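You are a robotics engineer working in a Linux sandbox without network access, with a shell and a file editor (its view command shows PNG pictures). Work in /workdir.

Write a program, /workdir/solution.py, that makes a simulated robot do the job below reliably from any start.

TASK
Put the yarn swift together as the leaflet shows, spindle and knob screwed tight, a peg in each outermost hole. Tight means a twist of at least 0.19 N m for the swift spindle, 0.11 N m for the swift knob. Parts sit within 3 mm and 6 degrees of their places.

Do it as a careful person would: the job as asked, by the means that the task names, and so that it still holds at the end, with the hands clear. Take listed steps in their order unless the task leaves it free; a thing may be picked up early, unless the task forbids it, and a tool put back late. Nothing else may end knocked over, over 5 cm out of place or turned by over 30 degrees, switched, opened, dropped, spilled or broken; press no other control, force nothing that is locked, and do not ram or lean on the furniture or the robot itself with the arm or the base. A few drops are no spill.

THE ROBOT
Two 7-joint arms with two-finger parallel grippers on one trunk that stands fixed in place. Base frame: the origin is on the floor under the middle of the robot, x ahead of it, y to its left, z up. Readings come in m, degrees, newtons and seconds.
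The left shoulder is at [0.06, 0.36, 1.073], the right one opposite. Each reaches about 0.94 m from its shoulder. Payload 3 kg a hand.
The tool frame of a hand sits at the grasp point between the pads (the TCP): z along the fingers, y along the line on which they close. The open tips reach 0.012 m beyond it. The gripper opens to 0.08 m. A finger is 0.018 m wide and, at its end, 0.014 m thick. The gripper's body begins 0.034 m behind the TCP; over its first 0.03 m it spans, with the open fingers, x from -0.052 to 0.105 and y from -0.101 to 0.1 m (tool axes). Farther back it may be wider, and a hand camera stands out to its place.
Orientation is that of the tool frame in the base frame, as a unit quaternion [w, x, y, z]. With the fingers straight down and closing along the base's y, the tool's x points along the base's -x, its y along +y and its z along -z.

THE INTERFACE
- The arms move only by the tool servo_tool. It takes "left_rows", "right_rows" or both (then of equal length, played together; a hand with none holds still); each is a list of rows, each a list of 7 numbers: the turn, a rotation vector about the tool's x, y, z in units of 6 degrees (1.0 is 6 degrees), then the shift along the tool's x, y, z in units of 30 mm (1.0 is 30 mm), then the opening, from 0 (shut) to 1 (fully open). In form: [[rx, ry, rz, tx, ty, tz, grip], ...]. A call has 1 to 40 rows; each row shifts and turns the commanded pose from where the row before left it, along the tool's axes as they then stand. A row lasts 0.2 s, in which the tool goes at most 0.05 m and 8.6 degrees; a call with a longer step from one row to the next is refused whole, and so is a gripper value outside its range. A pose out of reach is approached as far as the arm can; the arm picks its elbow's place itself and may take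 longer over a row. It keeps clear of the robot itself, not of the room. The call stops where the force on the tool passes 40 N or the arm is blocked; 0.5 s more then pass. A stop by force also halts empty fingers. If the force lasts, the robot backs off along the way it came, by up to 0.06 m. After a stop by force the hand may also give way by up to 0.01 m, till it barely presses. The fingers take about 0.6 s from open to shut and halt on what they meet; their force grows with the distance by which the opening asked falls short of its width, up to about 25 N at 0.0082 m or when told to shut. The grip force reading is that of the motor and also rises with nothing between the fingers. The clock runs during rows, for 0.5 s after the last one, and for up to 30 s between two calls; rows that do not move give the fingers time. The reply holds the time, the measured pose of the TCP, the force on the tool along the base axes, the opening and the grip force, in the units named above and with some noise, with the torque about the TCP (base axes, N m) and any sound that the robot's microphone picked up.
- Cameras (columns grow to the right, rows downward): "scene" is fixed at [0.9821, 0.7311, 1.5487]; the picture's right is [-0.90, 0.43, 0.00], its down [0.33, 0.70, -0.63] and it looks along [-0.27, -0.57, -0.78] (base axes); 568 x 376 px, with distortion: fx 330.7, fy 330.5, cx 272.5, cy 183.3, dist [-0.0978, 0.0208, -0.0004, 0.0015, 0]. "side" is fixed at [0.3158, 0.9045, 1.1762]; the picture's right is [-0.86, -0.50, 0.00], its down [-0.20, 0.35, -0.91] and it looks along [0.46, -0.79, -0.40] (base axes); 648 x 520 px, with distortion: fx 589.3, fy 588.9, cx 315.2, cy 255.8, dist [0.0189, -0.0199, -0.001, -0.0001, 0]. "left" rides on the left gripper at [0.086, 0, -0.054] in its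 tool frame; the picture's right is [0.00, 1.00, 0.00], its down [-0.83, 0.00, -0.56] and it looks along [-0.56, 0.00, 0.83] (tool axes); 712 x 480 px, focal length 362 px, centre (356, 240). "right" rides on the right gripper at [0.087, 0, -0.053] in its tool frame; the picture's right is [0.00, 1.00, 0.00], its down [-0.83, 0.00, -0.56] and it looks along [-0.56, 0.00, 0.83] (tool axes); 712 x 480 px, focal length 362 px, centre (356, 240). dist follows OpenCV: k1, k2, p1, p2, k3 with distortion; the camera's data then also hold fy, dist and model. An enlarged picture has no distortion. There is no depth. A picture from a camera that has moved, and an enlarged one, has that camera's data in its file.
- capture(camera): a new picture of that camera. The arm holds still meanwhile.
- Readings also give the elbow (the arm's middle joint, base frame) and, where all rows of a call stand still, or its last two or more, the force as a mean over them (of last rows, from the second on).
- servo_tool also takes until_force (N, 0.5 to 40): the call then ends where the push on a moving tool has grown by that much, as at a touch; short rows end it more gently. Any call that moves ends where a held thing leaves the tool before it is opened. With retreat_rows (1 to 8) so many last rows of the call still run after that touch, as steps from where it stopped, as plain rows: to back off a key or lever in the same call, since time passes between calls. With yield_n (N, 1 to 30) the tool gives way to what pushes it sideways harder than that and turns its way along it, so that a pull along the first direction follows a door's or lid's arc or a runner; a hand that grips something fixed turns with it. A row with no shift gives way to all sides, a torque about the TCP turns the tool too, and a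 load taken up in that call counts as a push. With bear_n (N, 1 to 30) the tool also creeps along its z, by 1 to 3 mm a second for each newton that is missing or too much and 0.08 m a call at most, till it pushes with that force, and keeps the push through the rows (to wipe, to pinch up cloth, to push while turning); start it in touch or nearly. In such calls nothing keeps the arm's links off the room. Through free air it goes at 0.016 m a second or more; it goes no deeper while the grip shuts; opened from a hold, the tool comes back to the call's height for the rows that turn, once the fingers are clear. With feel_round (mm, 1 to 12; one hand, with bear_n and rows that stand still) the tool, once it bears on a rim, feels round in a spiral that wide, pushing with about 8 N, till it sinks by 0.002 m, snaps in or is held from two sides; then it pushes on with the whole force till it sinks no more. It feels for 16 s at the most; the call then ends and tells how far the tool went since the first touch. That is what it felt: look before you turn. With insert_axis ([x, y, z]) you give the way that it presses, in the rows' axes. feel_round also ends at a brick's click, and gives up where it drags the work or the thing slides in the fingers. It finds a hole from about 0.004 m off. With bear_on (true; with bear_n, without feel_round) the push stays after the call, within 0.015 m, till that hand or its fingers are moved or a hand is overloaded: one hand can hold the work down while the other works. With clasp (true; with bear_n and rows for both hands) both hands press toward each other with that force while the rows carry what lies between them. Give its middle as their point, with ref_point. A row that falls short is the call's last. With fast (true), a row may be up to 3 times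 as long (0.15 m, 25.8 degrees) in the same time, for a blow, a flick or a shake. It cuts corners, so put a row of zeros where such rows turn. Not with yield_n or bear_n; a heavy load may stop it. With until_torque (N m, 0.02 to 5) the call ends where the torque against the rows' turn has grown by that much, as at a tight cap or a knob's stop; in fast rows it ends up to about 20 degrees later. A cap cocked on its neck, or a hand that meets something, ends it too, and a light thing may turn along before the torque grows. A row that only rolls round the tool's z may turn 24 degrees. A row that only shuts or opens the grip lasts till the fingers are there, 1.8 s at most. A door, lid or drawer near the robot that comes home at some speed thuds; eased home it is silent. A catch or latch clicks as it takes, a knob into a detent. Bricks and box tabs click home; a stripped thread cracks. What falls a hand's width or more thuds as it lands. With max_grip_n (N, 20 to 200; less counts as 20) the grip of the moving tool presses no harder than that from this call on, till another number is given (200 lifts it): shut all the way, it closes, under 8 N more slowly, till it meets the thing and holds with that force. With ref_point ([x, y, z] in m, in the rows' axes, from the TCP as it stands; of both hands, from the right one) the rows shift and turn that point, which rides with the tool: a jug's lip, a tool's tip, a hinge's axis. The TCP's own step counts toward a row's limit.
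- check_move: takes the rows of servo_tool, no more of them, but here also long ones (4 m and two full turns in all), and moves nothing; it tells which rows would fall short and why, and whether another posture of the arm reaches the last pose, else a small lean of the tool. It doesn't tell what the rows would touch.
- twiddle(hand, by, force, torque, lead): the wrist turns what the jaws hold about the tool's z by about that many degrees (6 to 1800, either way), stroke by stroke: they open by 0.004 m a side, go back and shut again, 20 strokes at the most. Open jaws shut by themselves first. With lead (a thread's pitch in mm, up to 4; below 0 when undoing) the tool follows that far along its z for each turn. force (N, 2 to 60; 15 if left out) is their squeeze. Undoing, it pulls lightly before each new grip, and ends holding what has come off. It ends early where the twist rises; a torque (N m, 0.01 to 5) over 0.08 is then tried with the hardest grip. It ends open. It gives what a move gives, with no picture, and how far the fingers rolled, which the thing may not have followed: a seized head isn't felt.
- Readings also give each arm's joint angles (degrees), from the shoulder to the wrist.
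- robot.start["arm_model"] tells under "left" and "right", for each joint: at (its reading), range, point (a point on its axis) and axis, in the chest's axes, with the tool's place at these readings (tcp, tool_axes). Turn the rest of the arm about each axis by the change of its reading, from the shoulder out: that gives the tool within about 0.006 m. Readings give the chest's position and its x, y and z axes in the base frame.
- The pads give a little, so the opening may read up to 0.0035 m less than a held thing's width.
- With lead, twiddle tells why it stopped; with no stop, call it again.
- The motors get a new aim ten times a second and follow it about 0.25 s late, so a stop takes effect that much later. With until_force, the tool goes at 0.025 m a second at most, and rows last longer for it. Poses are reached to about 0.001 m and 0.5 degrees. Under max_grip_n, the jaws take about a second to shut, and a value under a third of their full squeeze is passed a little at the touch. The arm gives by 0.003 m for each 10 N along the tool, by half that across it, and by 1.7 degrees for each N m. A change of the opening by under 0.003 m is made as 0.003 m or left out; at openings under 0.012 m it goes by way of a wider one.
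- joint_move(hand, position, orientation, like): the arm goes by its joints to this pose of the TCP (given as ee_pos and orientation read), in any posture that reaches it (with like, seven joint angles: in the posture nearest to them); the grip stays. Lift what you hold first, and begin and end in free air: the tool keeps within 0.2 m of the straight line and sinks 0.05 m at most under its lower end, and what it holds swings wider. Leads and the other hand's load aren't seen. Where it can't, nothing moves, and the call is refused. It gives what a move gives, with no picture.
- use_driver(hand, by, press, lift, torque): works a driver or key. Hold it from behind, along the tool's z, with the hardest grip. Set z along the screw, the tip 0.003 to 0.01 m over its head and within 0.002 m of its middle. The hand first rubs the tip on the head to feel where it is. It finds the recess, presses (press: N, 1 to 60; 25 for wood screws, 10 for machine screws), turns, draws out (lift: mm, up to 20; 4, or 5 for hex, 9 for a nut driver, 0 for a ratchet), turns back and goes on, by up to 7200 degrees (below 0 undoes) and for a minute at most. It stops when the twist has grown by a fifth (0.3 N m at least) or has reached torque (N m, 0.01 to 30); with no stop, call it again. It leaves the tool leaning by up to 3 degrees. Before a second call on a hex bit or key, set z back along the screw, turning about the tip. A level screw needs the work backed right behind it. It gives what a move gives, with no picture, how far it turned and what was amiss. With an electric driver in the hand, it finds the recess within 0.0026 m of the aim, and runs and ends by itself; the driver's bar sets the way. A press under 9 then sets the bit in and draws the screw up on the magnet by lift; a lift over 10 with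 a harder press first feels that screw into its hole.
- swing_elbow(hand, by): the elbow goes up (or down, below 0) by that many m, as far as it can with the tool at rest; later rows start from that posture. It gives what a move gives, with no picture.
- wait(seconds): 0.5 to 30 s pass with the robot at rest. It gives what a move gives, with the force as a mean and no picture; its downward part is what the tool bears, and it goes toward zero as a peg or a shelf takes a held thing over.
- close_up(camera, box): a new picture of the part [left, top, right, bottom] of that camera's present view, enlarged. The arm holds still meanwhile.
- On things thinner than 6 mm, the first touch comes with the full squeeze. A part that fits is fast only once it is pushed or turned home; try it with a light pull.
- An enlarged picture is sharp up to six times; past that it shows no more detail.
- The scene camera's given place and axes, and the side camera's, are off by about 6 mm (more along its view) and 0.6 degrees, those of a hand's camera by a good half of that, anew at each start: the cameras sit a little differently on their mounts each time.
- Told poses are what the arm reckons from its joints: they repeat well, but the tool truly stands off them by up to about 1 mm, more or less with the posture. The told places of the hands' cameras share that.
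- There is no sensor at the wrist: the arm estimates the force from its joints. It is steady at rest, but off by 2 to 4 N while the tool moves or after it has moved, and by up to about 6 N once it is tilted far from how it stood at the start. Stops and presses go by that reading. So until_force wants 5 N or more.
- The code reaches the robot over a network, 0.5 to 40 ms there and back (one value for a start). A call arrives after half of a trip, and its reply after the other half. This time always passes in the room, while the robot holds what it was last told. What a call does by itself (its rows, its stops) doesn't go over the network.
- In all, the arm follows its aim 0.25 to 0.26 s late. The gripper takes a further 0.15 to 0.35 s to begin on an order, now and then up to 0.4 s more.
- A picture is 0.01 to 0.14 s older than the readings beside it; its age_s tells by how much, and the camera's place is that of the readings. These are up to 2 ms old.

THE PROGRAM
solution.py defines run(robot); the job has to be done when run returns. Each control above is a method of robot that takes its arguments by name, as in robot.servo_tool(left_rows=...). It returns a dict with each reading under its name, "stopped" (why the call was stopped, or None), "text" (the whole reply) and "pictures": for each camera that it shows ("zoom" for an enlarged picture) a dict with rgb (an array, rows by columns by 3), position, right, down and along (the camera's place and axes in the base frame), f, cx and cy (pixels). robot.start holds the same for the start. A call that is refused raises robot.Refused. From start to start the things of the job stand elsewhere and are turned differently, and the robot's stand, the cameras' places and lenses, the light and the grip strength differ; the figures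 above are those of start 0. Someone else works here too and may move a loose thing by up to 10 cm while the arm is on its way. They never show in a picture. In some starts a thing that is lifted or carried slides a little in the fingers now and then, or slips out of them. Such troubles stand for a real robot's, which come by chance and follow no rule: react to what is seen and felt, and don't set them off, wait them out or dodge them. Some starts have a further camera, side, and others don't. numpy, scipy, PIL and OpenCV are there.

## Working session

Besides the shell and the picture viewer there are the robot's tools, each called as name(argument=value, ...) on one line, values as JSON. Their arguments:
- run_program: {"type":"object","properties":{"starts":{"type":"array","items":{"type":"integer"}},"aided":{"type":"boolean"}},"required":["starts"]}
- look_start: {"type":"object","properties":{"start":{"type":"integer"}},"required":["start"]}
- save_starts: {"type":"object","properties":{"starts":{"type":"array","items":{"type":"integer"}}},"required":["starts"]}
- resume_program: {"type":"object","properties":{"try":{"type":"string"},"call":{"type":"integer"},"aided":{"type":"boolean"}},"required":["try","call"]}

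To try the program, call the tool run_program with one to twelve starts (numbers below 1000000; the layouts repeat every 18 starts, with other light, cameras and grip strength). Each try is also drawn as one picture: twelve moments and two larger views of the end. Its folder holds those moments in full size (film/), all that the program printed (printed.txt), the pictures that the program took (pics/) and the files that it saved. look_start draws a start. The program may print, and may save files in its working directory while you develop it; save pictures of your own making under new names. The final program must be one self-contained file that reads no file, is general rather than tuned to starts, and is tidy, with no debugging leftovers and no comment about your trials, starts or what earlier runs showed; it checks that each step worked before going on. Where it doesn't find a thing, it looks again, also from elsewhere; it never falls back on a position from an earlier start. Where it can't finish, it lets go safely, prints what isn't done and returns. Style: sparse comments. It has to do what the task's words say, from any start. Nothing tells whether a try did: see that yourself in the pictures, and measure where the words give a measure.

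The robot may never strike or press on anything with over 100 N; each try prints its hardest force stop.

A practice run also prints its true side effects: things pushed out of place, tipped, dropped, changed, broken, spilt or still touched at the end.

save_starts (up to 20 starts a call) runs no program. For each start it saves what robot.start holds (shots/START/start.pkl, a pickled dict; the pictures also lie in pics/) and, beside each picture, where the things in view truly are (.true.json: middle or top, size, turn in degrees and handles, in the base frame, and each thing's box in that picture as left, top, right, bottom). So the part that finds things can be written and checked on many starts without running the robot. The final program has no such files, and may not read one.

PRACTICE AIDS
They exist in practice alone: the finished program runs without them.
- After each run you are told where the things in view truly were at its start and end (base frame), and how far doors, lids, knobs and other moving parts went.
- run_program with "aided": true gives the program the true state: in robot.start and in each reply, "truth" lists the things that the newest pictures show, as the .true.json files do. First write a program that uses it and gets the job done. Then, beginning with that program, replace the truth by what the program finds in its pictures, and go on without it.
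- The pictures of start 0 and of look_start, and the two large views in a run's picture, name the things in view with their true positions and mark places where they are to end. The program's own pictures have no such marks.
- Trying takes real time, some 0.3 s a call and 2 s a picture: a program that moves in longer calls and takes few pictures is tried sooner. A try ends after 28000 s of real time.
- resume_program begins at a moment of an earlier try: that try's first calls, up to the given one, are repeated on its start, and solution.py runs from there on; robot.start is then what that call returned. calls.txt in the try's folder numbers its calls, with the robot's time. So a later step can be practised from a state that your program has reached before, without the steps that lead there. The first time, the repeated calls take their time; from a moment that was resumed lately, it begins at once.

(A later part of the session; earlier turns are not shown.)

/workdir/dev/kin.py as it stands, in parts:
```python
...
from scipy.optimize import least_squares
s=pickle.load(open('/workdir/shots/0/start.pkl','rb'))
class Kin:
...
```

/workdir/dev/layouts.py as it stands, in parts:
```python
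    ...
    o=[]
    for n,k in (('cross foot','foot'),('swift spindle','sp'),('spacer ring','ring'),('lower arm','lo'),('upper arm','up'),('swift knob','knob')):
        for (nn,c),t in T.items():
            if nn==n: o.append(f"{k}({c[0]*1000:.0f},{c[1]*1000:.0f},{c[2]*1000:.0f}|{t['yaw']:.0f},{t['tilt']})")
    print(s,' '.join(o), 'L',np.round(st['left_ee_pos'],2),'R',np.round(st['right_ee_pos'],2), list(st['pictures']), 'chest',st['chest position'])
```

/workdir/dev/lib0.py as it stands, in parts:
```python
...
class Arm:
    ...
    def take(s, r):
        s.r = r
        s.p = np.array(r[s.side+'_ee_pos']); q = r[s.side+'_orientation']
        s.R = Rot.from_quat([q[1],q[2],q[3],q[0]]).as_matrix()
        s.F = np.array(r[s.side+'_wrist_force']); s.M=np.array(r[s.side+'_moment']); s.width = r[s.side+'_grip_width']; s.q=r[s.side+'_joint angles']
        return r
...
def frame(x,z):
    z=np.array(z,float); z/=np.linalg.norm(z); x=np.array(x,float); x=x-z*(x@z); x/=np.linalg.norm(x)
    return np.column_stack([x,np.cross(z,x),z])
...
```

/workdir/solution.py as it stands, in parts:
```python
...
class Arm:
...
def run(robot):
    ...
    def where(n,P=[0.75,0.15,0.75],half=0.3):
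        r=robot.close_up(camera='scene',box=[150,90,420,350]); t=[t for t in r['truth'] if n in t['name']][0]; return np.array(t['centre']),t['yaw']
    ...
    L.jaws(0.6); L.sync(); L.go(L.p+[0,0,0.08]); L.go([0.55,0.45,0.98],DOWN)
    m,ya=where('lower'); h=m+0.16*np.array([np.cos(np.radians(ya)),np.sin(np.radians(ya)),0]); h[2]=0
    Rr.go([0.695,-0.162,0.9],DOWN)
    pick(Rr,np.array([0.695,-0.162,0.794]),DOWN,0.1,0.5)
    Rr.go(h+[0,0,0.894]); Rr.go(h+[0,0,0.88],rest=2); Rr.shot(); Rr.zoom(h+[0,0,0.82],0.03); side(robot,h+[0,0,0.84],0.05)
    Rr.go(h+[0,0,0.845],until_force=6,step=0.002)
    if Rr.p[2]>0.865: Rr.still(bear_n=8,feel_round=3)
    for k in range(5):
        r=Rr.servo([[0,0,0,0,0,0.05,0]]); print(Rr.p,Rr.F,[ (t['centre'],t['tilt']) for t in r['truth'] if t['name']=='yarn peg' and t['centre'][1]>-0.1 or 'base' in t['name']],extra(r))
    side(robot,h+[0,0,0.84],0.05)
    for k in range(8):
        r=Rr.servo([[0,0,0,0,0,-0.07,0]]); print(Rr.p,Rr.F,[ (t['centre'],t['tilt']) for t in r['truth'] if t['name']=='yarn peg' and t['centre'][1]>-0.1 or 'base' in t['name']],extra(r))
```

View /workdir/view/s.png

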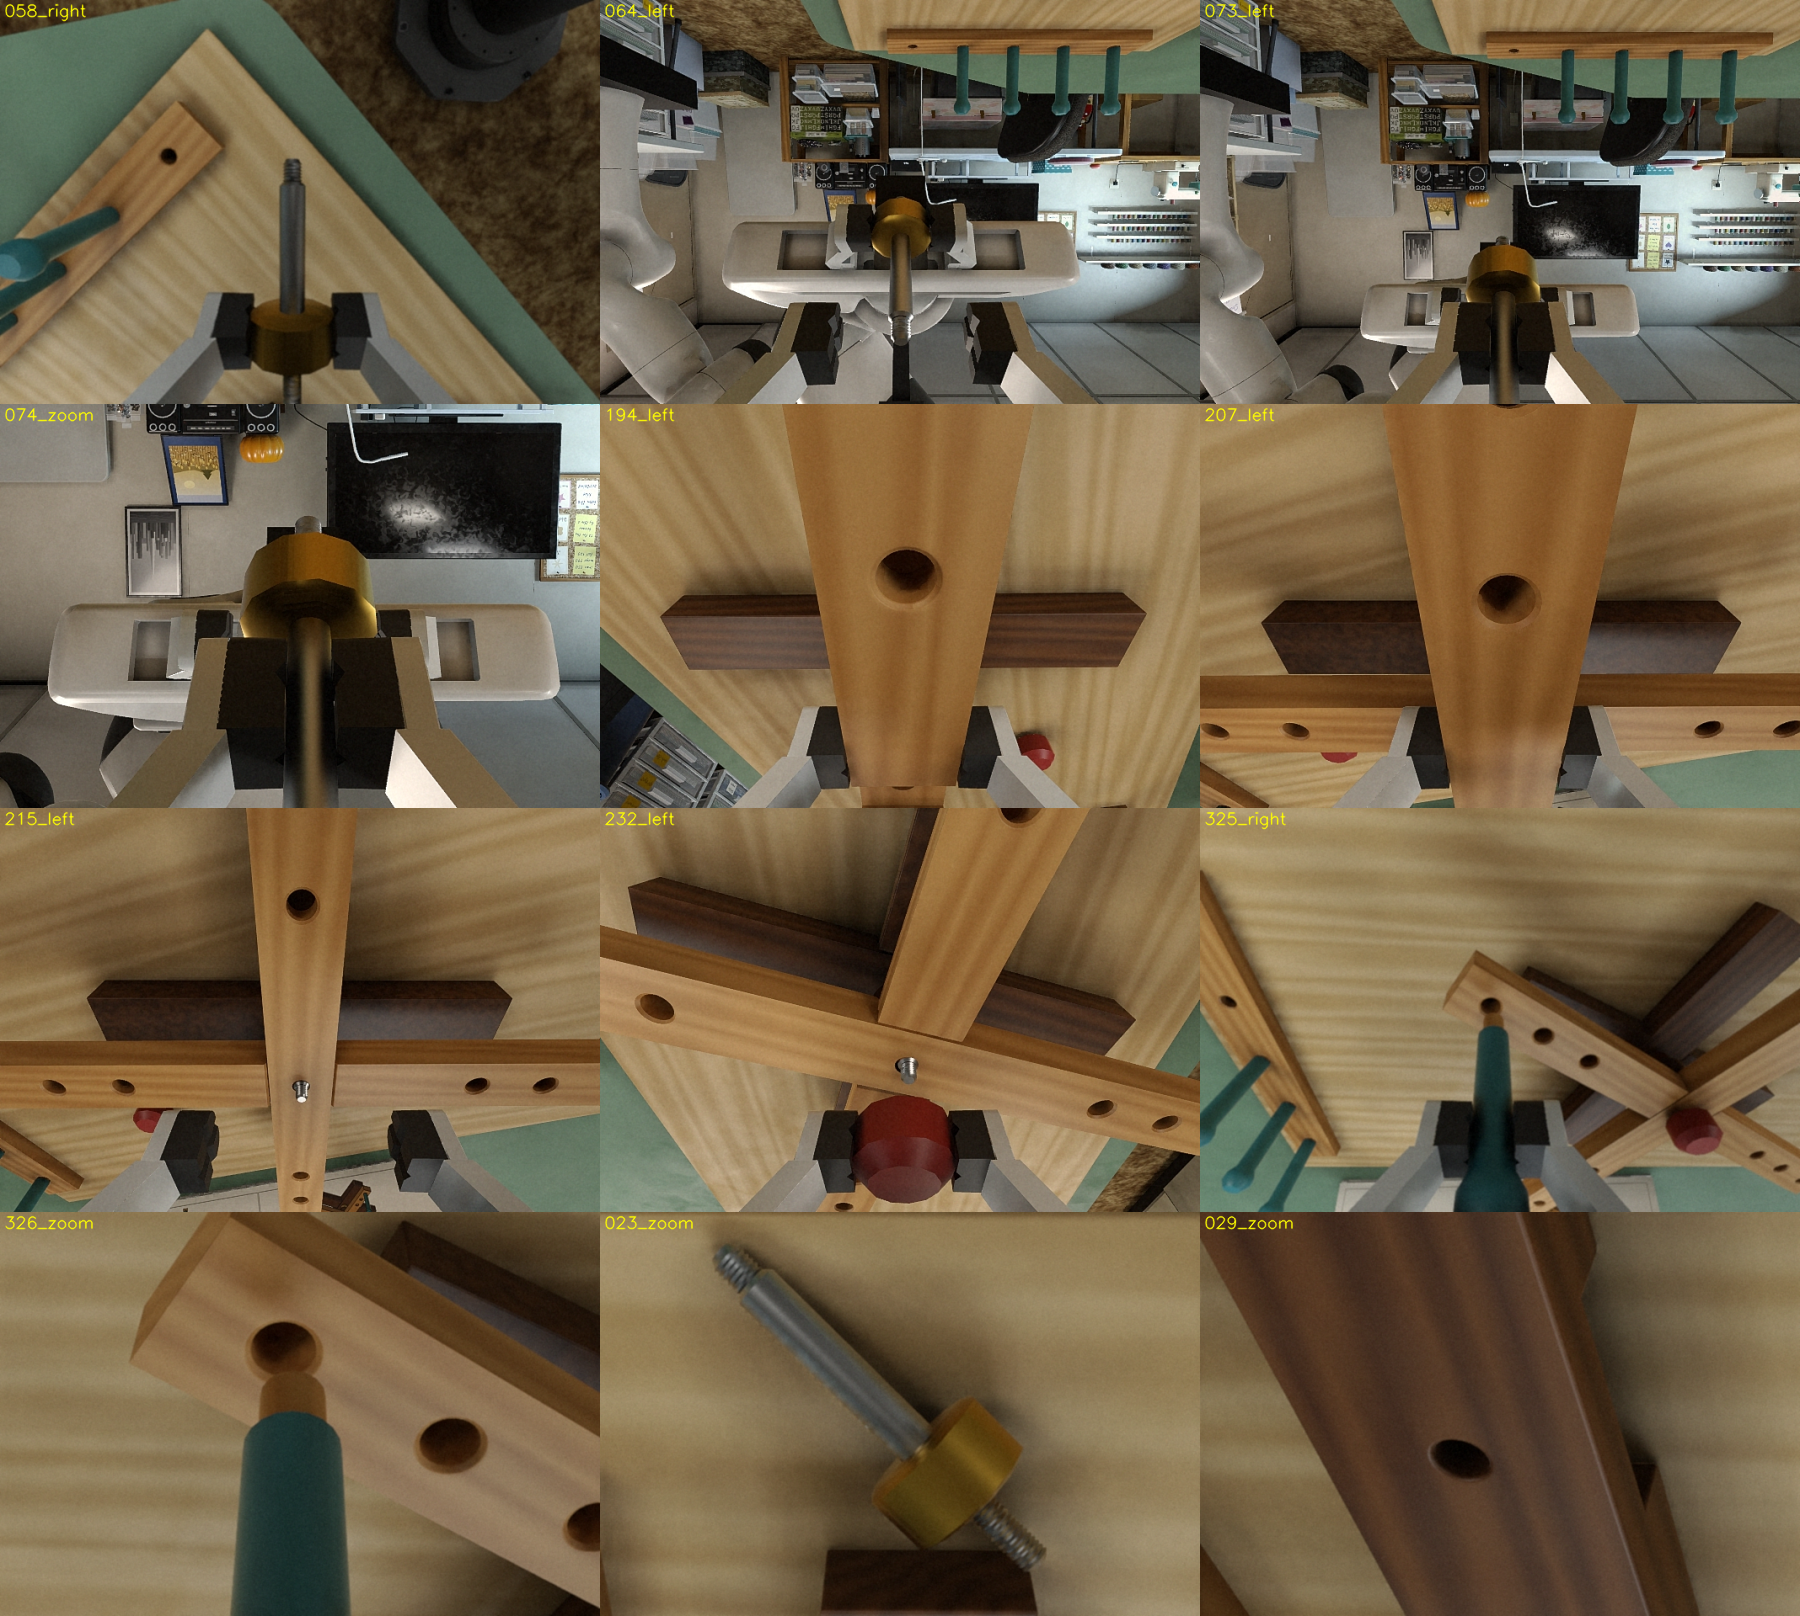

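```bash
mkdir -p /workdir/dev/src; cd /workdir/dev/src; cat > a_geom.py <<'E'
"""Assembles the table yarn swift: look, plan a grasp, place, check, and try again where needed."""
import itertools

import cv2
import numpy as np
from scipy.spatial.transform import Rotation

MM = 0.001
X, Y, Z = np.eye(3)
TOP = 0.729  # height of the board's face


class Trouble(Exception):
    """A step went wrong in a way that a new attempt may put right."""


# ---------------------------------------------------------------- poses

def pose(R=np.eye(3), p=(0, 0, 0)):
    T = np.eye(4)
    T[:3, :3], T[:3, 3] = R, p
    return T


def shift(x=0.0, y=0.0, z=0.0):
    return pose(p=(x, y, z))


def turn(axis, degrees):
    return pose(Rotation.from_rotvec(unit(axis) * np.radians(degrees)).as_matrix())


def twist(xi):
    return pose(Rotation.from_rotvec(xi[3:]).as_matrix(), xi[:3])


def about(point, T):
    return shift(*point) @ T @ shift(*-np.asarray(point))


def unit(v):
    v = np.asarray(v, float)
    return v / (np.linalg.norm(v, axis=-1, keepdims=True) + 1e-12)


def carry(T, points):
    return points @ T[:3, :3].T + T[:3, 3]


def heading(T):
    return np.degrees(np.arctan2(T[1, 0], T[0, 0]))


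def lean(T):
    return np.degrees(np.arccos(np.clip(T[2, 2], -1, 1)))


def wrap(degrees, period=360):
    return (degrees + period / 2) % period - period / 2


def swing(a, b):
    """The shortest rotation that takes direction a to direction b."""
    axis = np.cross(a, b)
    angle = np.degrees(np.arctan2(np.linalg.norm(axis), a @ b))
    return turn(axis if np.linalg.norm(axis) > 1e-9 else Y, angle)


def flat(x, y, z, degrees=0.0):
    return shift(x, y, z) @ turn(Z, degrees)


inv, norm = np.linalg.inv, np.linalg.norm
DOWN = turn(Y, 180)


# ---------------------------------------------------------------- shapes (given in mm)

def span(x0, x1, y0, y1, z0, z1):
    """A box as (pose of its middle, half sizes)."""
    lo, hi = np.array([x0, y0, z0]) * MM, np.array([x1, y1, z1]) * MM
    return shift(*(lo + hi) / 2), np.abs(hi - lo) / 2


def line(a, b):
    a, b = np.array(a) * MM, np.array(b) * MM
    n = max(2, int(norm(b - a) / MM))
    t = (np.arange(n)[:, None] + 0.5) / n
    return a + t * (b - a), np.tile((b - a) / n, (n, 1))


def circle(x, z, r, y=0):
    n = max(40, int(6.3 * r))
    a = np.arange(n) * 2 * np.pi / n
    c, s = np.cos(a), np.sin(a)
    return (np.column_stack([x + r * c, y + r * s, z + 0 * a]) * MM,
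            np.column_stack([-s, c, 0 * a]) * (2 * np.pi * r * MM / n))


def prism(outline, y0, y1):
    """The edges of an x-z outline drawn out along y."""
    edges = []
    for (xa, za), (xb, zb) in zip(outline, outline[1:] + outline[:1]):
        edges += [line((xa, y, za), (xb, y, zb)) for y in (y0, y1)]
        edges.append(line((xa, y0, za), (xa, y1, za)))
    return edges


class Shape:
    """Boxes and turned sections (z0, z1, r0, r1), with the edges that a camera can see of them."""

    def __init__(self, boxes=(), sections=(), edges=()):
        self.boxes, self.sections = list(boxes), np.array(sections, float).reshape(-1, 4) * MM
        edges = list(edges)
        for z, r in sorted({(s[i], s[i + 2]) for s in sections for i in (0, 1)}):
            edges.append(circle(0, z, r))
        self.points = np.vstack([e[0] for e in edges] or [np.zeros((0, 3))])
        self.steps = np.vstack([e[1] for e in edges] or [np.zeros((0, 3))])
        self.bulk = list(boxes)
        for z0, z1, r0, r1 in sections:
            r = max(r0, r1)
            T, half = span(-r, r, -0.42 * r, 0.42 * r, z0, z1)
            self.bulk += [(turn(Z, a) @ T, half) for a in (0, 45, 90, 135)] if r > 8 else [span(-r, r, -r, r, z0, z1)]

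    def edges(self, eye):
        points, steps = [self.points], [self.steps]
        for z0, z1, r0, r1 in self.sections:
            slope = (r1 - r0) / (z1 - z0)
            cosine = (r0 + slope * (eye[2] - z0)) / (np.hypot(*eye[:2]) + 1e-9)
            for sign in (-1, 1) if abs(cosine) < 0.97 else ():
                a = np.arctan2(eye[1], eye[0]) + sign * np.arccos(cosine)
                d = np.array([np.cos(a), np.sin(a), 0])
                p, s = line((r0 * d + z0 * Z) / MM, (r1 * d + z1 * Z) / MM)
                points.append(p)
                steps.append(s)
        return np.vstack(points), np.vstack(steps)

    def hides(self, points, eye, skin):
        """Which of the points (in the shape's axes) it hides from the eye, when grown by skin."""
        ray = eye - points
        ray = np.where(np.abs(ray) < 1e-9, 1e-9, ray)
        hidden = np.zeros(len(points), bool)
        for T, half in self.boxes:
            a, b = (T[:3, 3] - half - skin - points) / ray, (T[:3, 3] + half + skin - points) / ray
            hidden |= np.maximum(np.minimum(a, b).max(1), 0) < np.minimum(np.maximum(a, b).min(1), 1)
        square, cross = (ray[:, :2] ** 2).sum(1), (ray[:, :2] * points[:, :2]).sum(1)
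        for z0, z1, r0, r1 in self.sections:
            room = cross ** 2 - square * ((points[:, :2] ** 2).sum(1) - ((r0 + r1) / 2 - abs(r1 - r0) / 3 + skin) ** 2)
            root = np.sqrt(np.maximum(room, 0))
            a, b = (z0 - skin - points[:, 2]) / ray[:, 2], (z1 + skin - points[:, 2]) / ray[:, 2]
            enter = np.maximum(np.maximum((-cross - root) / square, np.minimum(a, b)), 0)
            hidden |= (room > 0) & (enter < np.minimum(np.minimum((root - cross) / square, np.maximum(a, b)), 1))
        return hidden


def bar(length, width, height, notch, up, circles):
    """A bar with a halving notch in its middle, opening up (1) or down (-1)."""
    l, w, h, n = length / 2, width / 2, up * height / 2, notch / 2
    outline = [(-l, -h), (l, -h), (l, h), (n, h), (n, 0), (-n, 0), (-n, h), (-l, h)]
    boxes = [span(-l, l, -w, w, -h, 0), span(-l, -n, -w, w, -h, h), span(n, l, -w, w, -h, h)]
    return Shape(boxes, edges=prism(outline, -w, w) + [circle(*c) for c in circles])


def slab(x0, x1, y0, y1, z0, z1, circles=()):
    edges = prism([(x0, z0), (x1, z0), (x1, z1), (x0, z1)], y0, y1)
    return Shape([span(x0, x1, y0, y1, z0, z1)], edges=edges + [circle(*c) for c in circles])


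PEG_HOLES = [(s * x, 9, 5.6) for s in (-1, 1) for x in (90, 125, 160)]
SHAPES = {
    'base': bar(260, 40, 22, 42, 1, [(0, 0, 5.5), (0, 0, 3)]),
    'foot': bar(260, 40, 22, 42, -1, [(0, 11, 3.7)]),
    'lower arm': bar(360, 32, 18, 34, 1, PEG_HOLES + [(0, 0, 4.7)]),
    'upper arm': bar(360, 32, 18, 34, -1, PEG_HOLES + [(0, 9, 4.7)]),
    'spindle': Shape(sections=[(-38.5, -22, 3, 3), (-22, -8, 12.8, 12.8), (-8, 30.5, 4, 4), (30.5, 38.5, 3, 3)]),
    'ring': Shape(sections=[(-10, 10, 18, 18)], edges=[circle(0, z, 4.7) for z in (-10, 10)]),
    'knob': Shape(sections=[(-11, 5, 14.8, 14.8), (5, 11, 14.8, 9)]),
    'peg': Shape(sections=[(-45, -33, 4.75, 4.75), (-33, 33, 7, 7), (33, 37, 7, 10), (37, 41, 10, 10), (41, 45, 10, 6)]),
    'board': slab(-195, 195, -370, 370, -9, 0),
    'rack': slab(-150, 150, -18, 18, 0, 12),
}


class Part:
    def __init__(self, kind, T=None):
        self.kind, self.shape, self.T = kind, SHAPES[kind], T

    @property
    def p(self):
        return self.T[:3, 3]


def hand_shape(opening):
    w = opening / MM / 2
    boxes = [span(-20, 20, -101, 101, -50, -34), span(-32, 32, -103, 103, -100, -46), span(-52, 0, -36, 36, -98, -54),
             span(20, 106, -26, 26, -78, -34), span(-46, 46, -46, 46, -250, -100)]
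    for s in (-1, 1):
        boxes += [span(-9, 9, s * w, s * (w + 14), -6, 12), span(-10, 10, s * w, s * (w + 20), -18, -6),
                  span(-10.5, 10.5, s * w, s * (w + 27), -34, -18)]
    return Shape(boxes)
E
cat > b_see.py <<'E'


# ---------------------------------------------------------------- fitting shapes to pictures

class View:
    def __init__(self, picture, arm):
        self.arm, self.tool, self.opening = arm, arm.T.copy(), arm.opening
        self.rgb = cv2.GaussianBlur(np.asarray(picture['rgb'], np.float32), (0, 0), 0.6)
        self.told = pose(np.column_stack([picture[k] for k in ('right', 'down', 'along')]), picture['position'])
        self.f, self.centre = picture['f'], np.array([picture['cx'], picture['cy']]) - 0.5
        self.size = np.array(self.rgb.shape[1::-1])
        self.maps = None

    @property
    def T(self):
        return self.told @ self.arm.lens

    def project(self, points):
        q = carry(inv(self.T), points)
        return self.centre + self.f * q[..., :2] / np.maximum(q[..., 2:], 1e-3), q[..., 2]

    def slopes(self, points):
        """How the pixels of these points go with their places: n x 2 x 3."""
        q = carry(inv(self.T), points)
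        R = self.T[:3, :3].T
        return (R[:2] - q[:, :2, None] / q[:, 2:, None] * R[2]) * (self.f / q[:, 2:, None])

    def ground(self, pixels, z):
        ray = np.column_stack([(np.atleast_2d(pixels) - self.centre) / self.f, np.ones(len(np.atleast_2d(pixels)))])
        ray = ray @ self.T[:3, :3].T
        return self.T[:3, 3] + ray * ((z - self.T[2, 3]) / np.minimum(ray[:, 2:], -1e-3))

    def sample(self, image, pixels):
        pixels = pixels.astype(np.float32)
        return cv2.remap(image, pixels[..., 0], pixels[..., 1], cv2.INTER_LINEAR, borderMode=cv2.BORDER_REPLICATE)

    def open_to(self, points, parts, own=()):
        """Which points are in the picture and behind neither the hand nor any of the parts."""
        pixels, depth = self.project(points)
        seen = (depth > 0.02) & ((pixels > 3) & (pixels < self.size - 4)).all(1)
        covers = [(hand_shape(self.opening + 2 * MM), self.tool, MM)]
        covers += [(p.shape, p.T, -0.2 * MM) for p in {*parts, *own} if p.T is not None]
        for shape, T, skin in covers:
            back, at = inv(T), np.flatnonzero(seen)
            if shape is covers[0][0]:
                shape.boxes = shape.boxes[5:]
            seen[at] = ~shape.hides(carry(back, points[at]), carry(back, self.T[:3, 3]), skin)
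        return seen

    def edges(self, group, others):
        """Points about 3 px apart on the group's visible edges, and the edges' normals in the picture."""
        found = [p.shape.edges(carry(inv(p.T), self.T[:3, 3])) for p in group]
        points = np.vstack([carry(p.T, e[0]) for p, e in zip(group, found)])
        steps = np.vstack([e[1] @ p.T[:3, :3].T for p, e in zip(group, found)])
        along = self.project(points + steps)[0] - self.project(points)[0]
        keep = np.diff(np.cumsum(np.minimum(norm(along, axis=1) / 3, 1)) // 1, prepend=0) > 0
        keep[keep] = self.open_to(points[keep], others, group)
        return points[keep], unit(along[keep])[:, ::-1] * [1, -1]

    def edge_maps(self):
        """How much each pixel looks like a sharp edge, for eight directions."""
        if self.maps is None:
            gx, gy = (cv2.Sobel(self.rgb, cv2.CV_32F, *d, scale=1 / 8) for d in ((1, 0), (0, 1)))
            light = cv2.GaussianBlur(self.rgb.mean(2), (0, 0), 3) + 25
            self.maps = []
            for a in np.arange(8) * np.pi / 8:
                g = contrast(gx * np.float32(np.cos(a)) + gy * np.float32(np.sin(a))) / light
                g = g * g / (g * g + 0.035 ** 2)
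                self.maps.append(cv2.GaussianBlur(g, (0, 0), 0.8) - cv2.GaussianBlur(g, (0, 0), 5) * 0.7)
            self.maps = np.array(self.maps)
        return self.maps

    def offsets(self, points, normals, reach):
        """For each point, how far along its normal the picture's edge lies, and how clear that is."""
        s = np.arange(-reach - 2, reach + 2.01, 0.5)
        line_ = self.project(points)[0][:, None] + s[:, None] * normals[:, None]
        side = (normals[:, ::-1] * [1, -1])[:, None]
        colour = sum(self.sample(self.rgb, line_ + k * side) for k in (-1.2, 0, 1.2)) / 3
        g = contrast(colour[:, 4:] - colour[:, :-4]) / 2
        s, rows = s[2:-2], np.arange(len(points))
        g /= colour.mean((1, 2))[:, None] + 25
        peak = (g[:, 1:-1] >= g[:, :-2]) & (g[:, 1:-1] > g[:, 2:])
        clear = g[:, 1:-1] / (g[:, 1:-1] + 0.04)
        i = np.argmax(peak * clear * np.exp(-(s[1:-1] / reach) ** 2), axis=1)
        a, b, c = g[rows, i], g[rows, i + 1], g[rows, i + 2]
        offset = s[i + 1] + 0.25 * np.clip((a - c) / np.minimum(a - 2 * b + c, -1e-9), -2, 2)
        return offset, peak[rows, i] * b ** 2 / (b ** 2 + 0.025 ** 2)


def contrast(change):
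    """Size of a change of colour; a change of hue counts for more than one of brightness."""
    grey = change.mean(-1)
    return np.sqrt(grey ** 2 + 3 * ((change - grey[..., None]) ** 2).mean(-1))


class Body:
    """Parts that move as one in a fit, free by sigma (mm and degrees) along and about a frame's axes."""

    def __init__(self, parts, sigma, frame=None):
        self.parts = parts
        self.frame = shift(*parts[0].p) if frame is None else frame
        self.sigma = np.r_[np.array(sigma[:3]) * MM, np.radians(sigma[3:])] + 1e-7
        self.first, self.xi = [p.T for p in parts], np.zeros(6)

    def move(self, step):
        self.xi = self.xi + step
        for part, T in zip(self.parts, self.first):
            part.T = self.frame @ twist(self.xi) @ inv(self.frame) @ T

    def levers(self, points):
        return levers(self.frame @ shift(*self.xi[:3]), points)


def levers(frame, points):
    """How points go with a small shift and turn in the frame's axes: n x 3 x 6."""
    axes = frame[:3, :3].T
    turns = np.cross(axes[None], (points - frame[:3, 3])[:, None])
    return np.concatenate([np.broadcast_to(axes, turns.shape), turns], 1).transpose(0, 2, 1)


def search(body, views, others, reach):
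    """Tries shifts and turns up to reach (mm and degrees) and keeps the one that fits the edges best."""
    reach = np.r_[np.array(reach[:3]) * MM, np.radians(reach[3:])]
    sets = []
    for view in views:
        points, normals = view.edges(body.parts, others)
        pick = slice(None, None, 1 + len(points) // 350)
        points, normals = points[pick], normals[pick]
        if len(points):
            bins = np.round(np.arctan2(normals[:, 1], normals[:, 0]) * 8 / np.pi).astype(int) % 8
            sets.append((view, view.project(points)[0], view.slopes(points) @ body.levers(points), bins))
    if not sets:
        return
    rate = np.sqrt(np.mean(np.vstack([(s[2] ** 2).sum(1) for s in sets]), axis=0))
    pitch = 1.6
    while np.prod(2 * np.ceil(reach * rate / pitch) + 1) > 30000:
        pitch *= 1.1
    grid = [np.linspace(-r, r, 2 * int(np.ceil(r * k / pitch)) + 1) for r, k in zip(reach, rate)]
    trials = np.stack(np.meshgrid(*grid, indexing='ij'), -1).reshape(-1, 6).astype(np.float32)
    score = np.zeros(len(trials))
    for view, pixels, slope, bins in sets:
        maps = view.edge_maps()
        for i in range(0, len(trials), 3000):
            u, v = (np.clip(trials[i:i + 3000] @ slope[:, k].T.astype(np.float32) + (pixels[:, k] + 0.5).astype(np.float32),
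                            0, view.size[k] - 1).astype(np.int32) for k in (0, 1))
            score[i:i + 3000] += maps[bins, v, u].sum(1)
    score *= 1 - 0.04 * ((trials / (reach + 1e-9)) ** 2).sum(1)
    body.move(trials[np.argmax(score)])


def fit(bodies, views, others, reaches=(4, 3, 2), lenses=()):
    """Settles the bodies, and the cameras of the arms in lenses, on the edges in the views.

    Returns for each body the share of its visible edge points that found an edge, and their number."""
    n = 6 * (len(bodies) + len(lenses))
    prior = np.concatenate([b.sigma for b in bodies] + [[4 * MM] * 3 + [0.01] * 3] * len(lenses)) ** -2.0
    for reach in reaches:
        rows, gaps, clear, owner = [np.zeros((0, n))], [[]], [[]], [[]]
        for (k, body), view in itertools.product(enumerate(bodies), views):
            points, normals = view.edges(body.parts, others)
            if len(points) == 0:
                continue
            gap, strength = view.offsets(points, normals, reach)
            slope = normals[:, None] @ view.slopes(points)
            J = np.zeros((len(points), n))
            J[:, 6 * k:6 * k + 6] = (slope @ body.levers(points))[:, 0]
            if view.arm in lenses:
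                j = 6 * (len(bodies) + lenses.index(view.arm))
                J[:, j:j + 6] = -(slope @ levers(view.T, points))[:, 0]
            rows.append(J), gaps.append(gap), clear.append(strength), owner.append(np.full(len(gap), k))
        J, gaps, clear, owner = np.vstack(rows), np.concatenate(gaps), np.concatenate(clear), np.concatenate(owner)
        moved = np.concatenate([b.xi for b in bodies] + [np.zeros(6)] * len(lenses))
        step = np.zeros(n)
        for scale in np.geomspace(reach, reach / 3.5, 6):
            weight = clear / (1 + ((gaps - J @ step) / scale) ** 2) ** 2 / 4
            step = np.linalg.solve((J.T * weight) @ J + np.diag(prior), J.T @ (weight * gaps) - prior * moved)
        for k, body in enumerate(bodies):
            body.move(step[6 * k:6 * k + 6])
        for k, arm in enumerate(lenses, len(bodies)):
            arm.lens = arm.lens @ twist(step[6 * k:6 * k + 6])
    hit = clear * (np.abs(gaps - J @ step) < 1.3)
    return [(hit[owner == k].sum() / max(1, (owner == k).sum()), int((owner == k).sum())) for k in range(len(bodies))]
E
cd /workdir; cat > dev/off.py <<'E'
import glob,json,pickle,sys,os
for f in sorted(glob.glob('/workdir/dev/src/[a-y]_*.py')): exec(compile(open(f).read(),f,'exec'))
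np.set_printoptions(precision=3,suppress=True,linewidth=170)
NAMES={'cross foot':'foot','swift spindle':'spindle','spacer ring':'ring','lower arm':'lower arm','upper arm':'upper arm','swift knob':'knob','swift base':'base','yarn peg':'peg','swift board':'board'}
class FakeArm:
    def __init__(s,side): s.side=side; s.lens=np.eye(4); s.T=np.eye(4); s.opening=0.08
def mount(pic,tool): return inv(tool)@pose(np.column_stack([pic[k] for k in('right','down','along')]),pic['position'])
def tool_of(r,side):
    q=r[side+'_orientation']; return pose(Rotation.from_quat([*q[1:],q[0]]).as_matrix(),r[side+'_ee_pos'])
_s=pickle.load(open('/workdir/shots/0/start.pkl','rb'))
MOUNT={k:mount(_s['pictures'][k],tool_of(_s,k)) for k in('left','right')}
def load_view(path,arm,opening=0.08):
    pic=json.load(open(path[:-4]+'.json')); pic['rgb']=cv2.imread(path)[...,::-1]
    arm.T=pose(np.column_stack([pic[k] for k in('right','down','along')]),pic['position'])@inv(MOUNT[arm.side]); arm.opening=opening
    return View(pic,arm)
def true_parts(s):
    T={}
    for f in glob.glob(f'/workdir/shots/{s%18}/pics/*.true.json'):
        for t in json.load(open(f))['things']:
            if t['name'] in NAMES: T[(t['name'],tuple(t['centre']))]=t
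    out=[]
    for (n,c),t in sorted(T.items()):
        k=NAMES[n]
        if k=='board':
            out.append(Part(k,flat(c[0],c[1],TOP))); out.append(Part('rack',flat(c[0],c[1]-0.33,TOP))); continue
        out.append(Part(k,flat(*c,t['yaw']))); out[-1].true=t
    return out
def draw(view,parts,others=(),scale=1,colour=(0,255,0)):
    im=np.ascontiguousarray(np.clip(view.rgb[...,::-1],0,255).astype(np.uint8)); im=cv2.resize(im,None,fx=scale,fy=scale,interpolation=cv2.INTER_CUBIC)
    for p in parts:
        if p.T is None: continue
        P,n=view.edges([p],list(parts)+list(others))
        if not len(P): continue
        gap,st=view.offsets(P,n,2)
        for (u,v),g,s_ in zip((view.project(P)[0]+0.5)*scale-0.5,gap,st):
            cv2.circle(im,(int(u*16),int(v*16)),12,colour if abs(g)<1.3 and s_>0.4 else (255,0,255),-1,cv2.LINE_AA,4)
    return im
E
cat > dev/t1.py <<'E'
exec(open('/workdir/dev/off.py').read())
import time
ims=[]
for s in (0,6):
    parts=true_parts(s)
    for side in('left','right'):
        a=FakeArm(side); v=load_view(f'shots/{s}/pics/000_{side}.png',a)
        g=[p for p in parts if p.kind!='spindle']
        t=time.time()
        b=Body(g,[5,5,5,1,1,1]); search(b,[v],[],[8,8,0,0,0,1]); print(fit([b],[v],[],(6,4,3,2,2)),b.xi*1000,time.time()-t)
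        ims.append(draw(v,g,scale=1.4)); b.move(-b.xi)
cv2.imwrite('view/s.png',np.vstack([np.hstack(ims[:2]),np.hstack(ims[2:])]))
E
python3 dev/t1.py
```

```text
[(np.float64(0.9400500750387215), 2238)] [ 0.203  0.662  4.981 -3.074  0.217  2.172] 0.44127774238586426
[(np.float64(0.8108872893763466), 1467)] [ 0.592 -3.752 -3.451 -2.65   3.577 -7.543] 0.2925527095794678
[(np.float64(0.8538402061632443), 1977)] [ 2.735 -3.438 -3.789 -0.029  0.88  -3.501] 0.31827616691589355
[(np.float64(0.8541854921641061), 1536)] [ 3.096 -3.132 -0.509 -3.384 -1.522 -5.407] 0.28911256790161133
```

View /workdir/view/s.png

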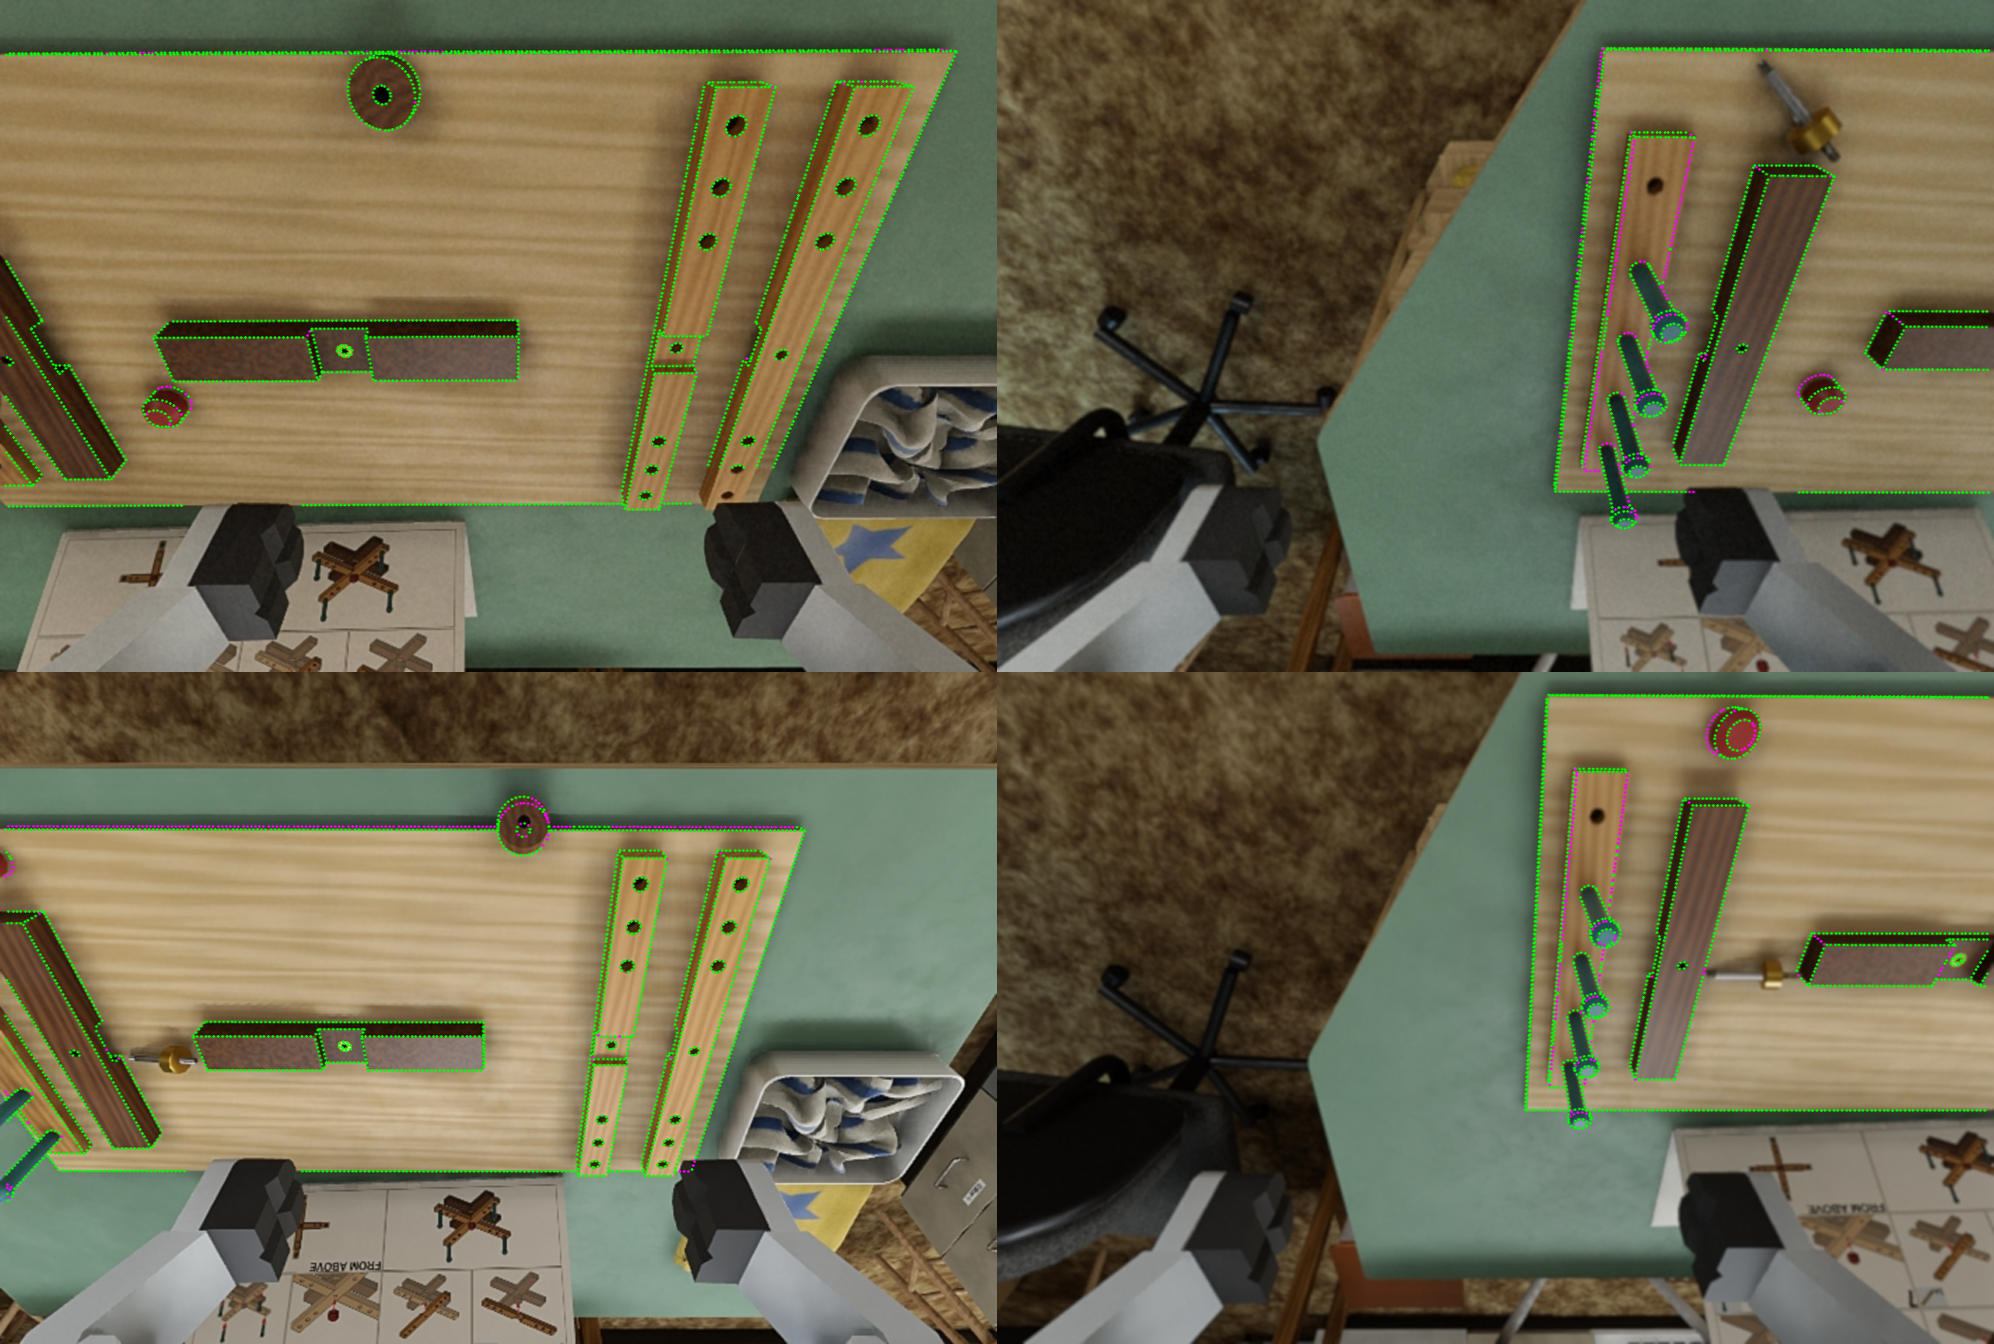

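```bash
cd /workdir/dev/src; cat > c_arm.py <<'E'


# ---------------------------------------------------------------- the arms

class Arm:
    def __init__(self, robot, side):
        self.robot, self.side, self.lens, self.grip, self.load = robot, side, np.eye(4), 1.0, None
        start, model = robot.start, robot.start['arm_model'][side]
        chest = pose(np.array(start['chest axes']).T, start['chest position'])
        self.at, self.limits = np.radians(model['at']), np.radians(model['range'])
        self.pivots, self.axes = carry(chest, np.array(model['point'])), unit(np.array(model['axis']) @ chest[:3, :3].T)
        self.tcp = chest @ pose(np.array(model['tool_axes']).T, model['tcp'])
        self.sign = 1 if side == 'left' else -1
        self.rest = flat(0.47, self.sign * 0.44, TOP + 0.3) @ DOWN
        self.read(start)
        self.mount = inv(self.T) @ View(start['pictures'][side], self).told
        self.grip = min(1.0, self.opening / 0.08)

    def read(self, reply):
        w, x, y, z = reply[self.side + '_orientation']
        self.T = pose(Rotation.from_quat([x, y, z, w]).as_matrix(), reply[self.side + '_ee_pos'])
        self.opening = reply[self.side + '_grip_width']
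        self.force = np.array(reply[self.side + '_wrist_force'])
        if self.load:
            self.load.T = self.T @ self.held
        return reply

    def angles(self, T):
        """Roll about the vertical, within the wrist's travel, and the lean of the fingers (degrees)."""
        tilt = swing(-Z, T[:3, 2])
        out = T[:3, 3] - 0.2 * T[:3, 2] - self.pivots[0]
        middle = np.degrees(self.limits[6].mean() + np.arctan2(out[1], out[0]))
        roll = middle + wrap(heading(inv(tilt) @ T @ DOWN) - middle)
        return np.r_[roll, Rotation.from_matrix(tilt[:3, :3]).as_rotvec(degrees=True)[:2]]

    def strain(self, poses):
        """How hard each tool pose is on the arm: 0 when easy, infinite when out of reach."""
        poses = np.asarray(poses).reshape(-1, 4, 4)
        n, strain = len(poses), np.full(len(poses), np.inf)
        out = poses[:, :3, 3] - 0.21 * poses[:, :3, 2] - self.pivots[0]
        near = norm(out, axis=1) < 0.81
        if not near.any():
            return strain
        poses, out, n = poses[near], out[near], near.sum()
        azimuth = np.arctan2(out[:, 1], out[:, 0])
        x = poses[:, :3, 0] - (poses[:, 2, 0] / (poses[:, 2, 2] - 1.001))[:, None] * (poses[:, :3, 2] - Z)
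        middle = self.limits[6].mean()
        roll = middle + wrap(np.arctan2(-x[:, 1], -x[:, 0]) - azimuth - middle, 2 * np.pi)
        easy = np.radians([0, 30, 0, 100, 0, 50, 0]) + np.outer(-azimuth, np.eye(7)[0]) + np.outer(roll, np.eye(7)[6])
        lo, hi = self.limits[:, 0] + np.radians([5, 5, 5, 24, 5, 7, 5]), self.limits[:, 1] - np.radians(5)
        q = np.clip(easy, lo, hi)
        skews = np.cross(np.eye(3), self.axes[:, None])
        for i in range(22):
            R, t, J = np.tile(np.eye(3), (n, 1, 1)), np.zeros((n, 3)), np.zeros((n, 6, 7))
            for j, (K, pivot, axis) in enumerate(zip(skews, self.pivots, self.axes)):
                J[:, :3, j], J[:, 3:, j] = R @ pivot + t, R @ axis
                a = (q[:, j] - self.at[j])[:, None, None]
                R = R @ (np.eye(3) + np.sin(a) * K + (1 - np.cos(a)) * (K @ K))
                t = J[:, :3, j] - R @ pivot
            p = R @ self.tcp[:3, 3] + t
            J[:, :3] = np.cross(J[:, 3:], p[:, :, None] - J[:, :3], axis=1)
            J[:, 3:] *= 0.25
            miss = Rotation.from_matrix(poses[:, :3, :3] @ (R @ self.tcp[:3, :3]).transpose(0, 2, 1)).as_rotvec()
            miss = np.hstack([poses[:, :3, 3] - p, 0.25 * miss])
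            pull = 0.2 * (easy - q) * [1, 1, 1, 0, 1, 1, 0] * (i < 14)
            free = miss[..., None] - J @ pull[..., None]
            step = (J.transpose(0, 2, 1) @ np.linalg.solve(J @ J.transpose(0, 2, 1) + 3e-4 * np.eye(6), free))[..., 0]
            q = np.clip(q + np.clip(step + pull, -0.4, 0.4), lo, hi)
        slack = np.degrees(np.minimum(q - lo, hi - q))
        cost = (np.maximum(0, 1 - slack / [20, 20, 20, 30, 20, 20, 15]) ** 2).sum(1) * 3
        strain[near] = np.where(norm(miss, axis=1) < MM, cost, np.inf)
        return strain

    def path(self, a, b, stride=0.04, degrees=8.0):
        """Poses from a to b on a straight line, rolling the way that the wrist can."""
        first, last = self.angles(a), self.angles(b)
        if Rotation.from_matrix((inv(a) @ b)[:3, :3]).magnitude() < 0.4:
            last[0] = first[0] + wrap(last[0] - first[0])
        change = last - first
        n = int(max(1, np.ceil(norm(b[:3, 3] - a[:3, 3]) / stride), np.ceil((abs(change[0]) + norm(change[1:])) / degrees)))
        poses = []
        for t in np.arange(1, n + 1) / n:
            roll, *tilt = first + t * change
            place = a[:3, 3] + t * (b[:3, 3] - a[:3, 3])
            poses.append(twist(np.r_[place, np.radians(tilt), 0]) @ turn(Z, roll) @ DOWN)
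        return poses

    def row(self, step=np.eye(4)):
        rotation = Rotation.from_matrix(step[:3, :3]).as_rotvec(degrees=True)
        return [float(v) for v in (*rotation / 6, *step[:3, 3] / 0.03, self.grip)]

    def play(self, rows, **options):
        """Plays the rows and returns why they stopped, if they did."""
        for i in range(0, len(rows), 40):
            stopped = self.read(self.robot.servo_tool(**{self.side + '_rows': rows[i:i + 40]}, **options))['stopped']
            if stopped:
                return stopped
        return None

    def follow(self, poses, rest=0, **options):
        steps = [inv(a) @ b for a, b in zip([self.T] + poses, poses)]
        return self.play([self.row(step) for step in steps] + [self.row()] * rest, **options)

    def go(self, goal, stride=0.04, degrees=8.0, rest=0, **options):
        return self.follow(self.path(self.T, goal, stride, degrees), rest, **options)

    def off(self, goal):
        """Distance to a pose, with a degree counted as a millimetre."""
        return max(norm(goal[:3, 3] - self.T[:3, 3]),
                   np.degrees(Rotation.from_matrix((inv(goal) @ self.T)[:3, :3]).magnitude()) * MM)

    def settle(self, goal, within=0.3 * MM, tries=4):
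        for _ in range(tries):
            if self.off(goal) < within or self.go(goal, 0.02, rest=1):
                break

    def jaws(self, opening):
        self.grip = float(np.clip(opening / 0.08, 0, 1))
        self.play([self.row()] * 2)

    def look(self):
        self.play([self.row()])
        return View(self.read(self.robot.capture(camera=self.side))['pictures'][self.side], self)
E
cd /workdir; cat > dev/exp1.py <<'E'

def run(robot):
    import time,pickle
    L,R=Arm(robot,'left'),Arm(robot,'right')
    log=[]
    def shot(a,T,tag):
        st=a.strain([T])[0]
        t=time.time(); s=a.go(T,rest=1); t1=time.time()
        r=robot.capture(camera=a.side); a.read(r)
        print(tag,a.side,'strain %.1f'%st,'off %.1f'%(a.off(T)*1000),s,r[a.side+'_joint angles'],'t',r['t'],'%.1f %.1f'%(t1-t,time.time()-t1))
        log.append((tag,a.side,a.T.copy(),a.opening,r['pictures'][a.side],r.get('truth')))
    def aim(a,P,dist,roll,tilt=0,az=0):
        Rm=turn(Z,az)@turn(Y,-tilt)@turn(Z,roll-az)@DOWN
        C=Rm@a.mount
        return shift(*(np.array(P)-dist*C[:3,2]-C[:3,3]))@Rm
    def clear(a): a.go(shift(*a.T[:2,3],1.0)@pose(a.T[:3,:3]))
    R.go(R.rest)
    shot(L,flat(0.55,0.25,1.05)@DOWN,'cal')
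    for roll,tilt,d,P in((60,0,0.3,(0.74,0.25,0.74)),(0,20,0.25,(0.74,0.2,0.74)),(-90,0,0.3,(0.72,0.2,0.74)),(-170,30,0.3,(0.72,0.2,0.74)),(-90,0,0.2,(0.72,0.17,0.74))):
        shot(L,aim(L,P,d,roll,tilt),'cal')
    shot(L,flat(0.66,0.418,0.80)@DOWN,'lower'); shot(L,flat(0.76,0.418,0.80)@DOWN,'lower'); shot(L,flat(0.76,0.49,0.80)@DOWN,'upper')
    clear(L); L.go(L.rest)
    shot(R,flat(0.55,-0.12,1.05)@DOWN,'cal')
    for roll,tilt,d,P in((-60,0,0.3,(0.72,-0.12,0.74)),(0,20,0.28,(0.74,-0.08,0.74)),(90,0,0.3,(0.72,-0.05,0.74)),(170,30,0.32,(0.72,-0.05,0.74))):
        shot(R,aim(R,P,d,roll,tilt,20),'cal')
    shot(R,flat(0.68,-0.162,0.86)@DOWN,'peg')
    shot(R,flat(0.65,-0.162,0.87)@turn(Y,-30)@DOWN,'peg')
    shot(R,flat(0.62,-0.05,0.84)@DOWN,'small')
    clear(R)
    pickle.dump(log,open('log.pkl','wb'))
E
cat dev/src/[a-y]_*.py dev/exp1.py > solution.py
```

```text
(no output)
```

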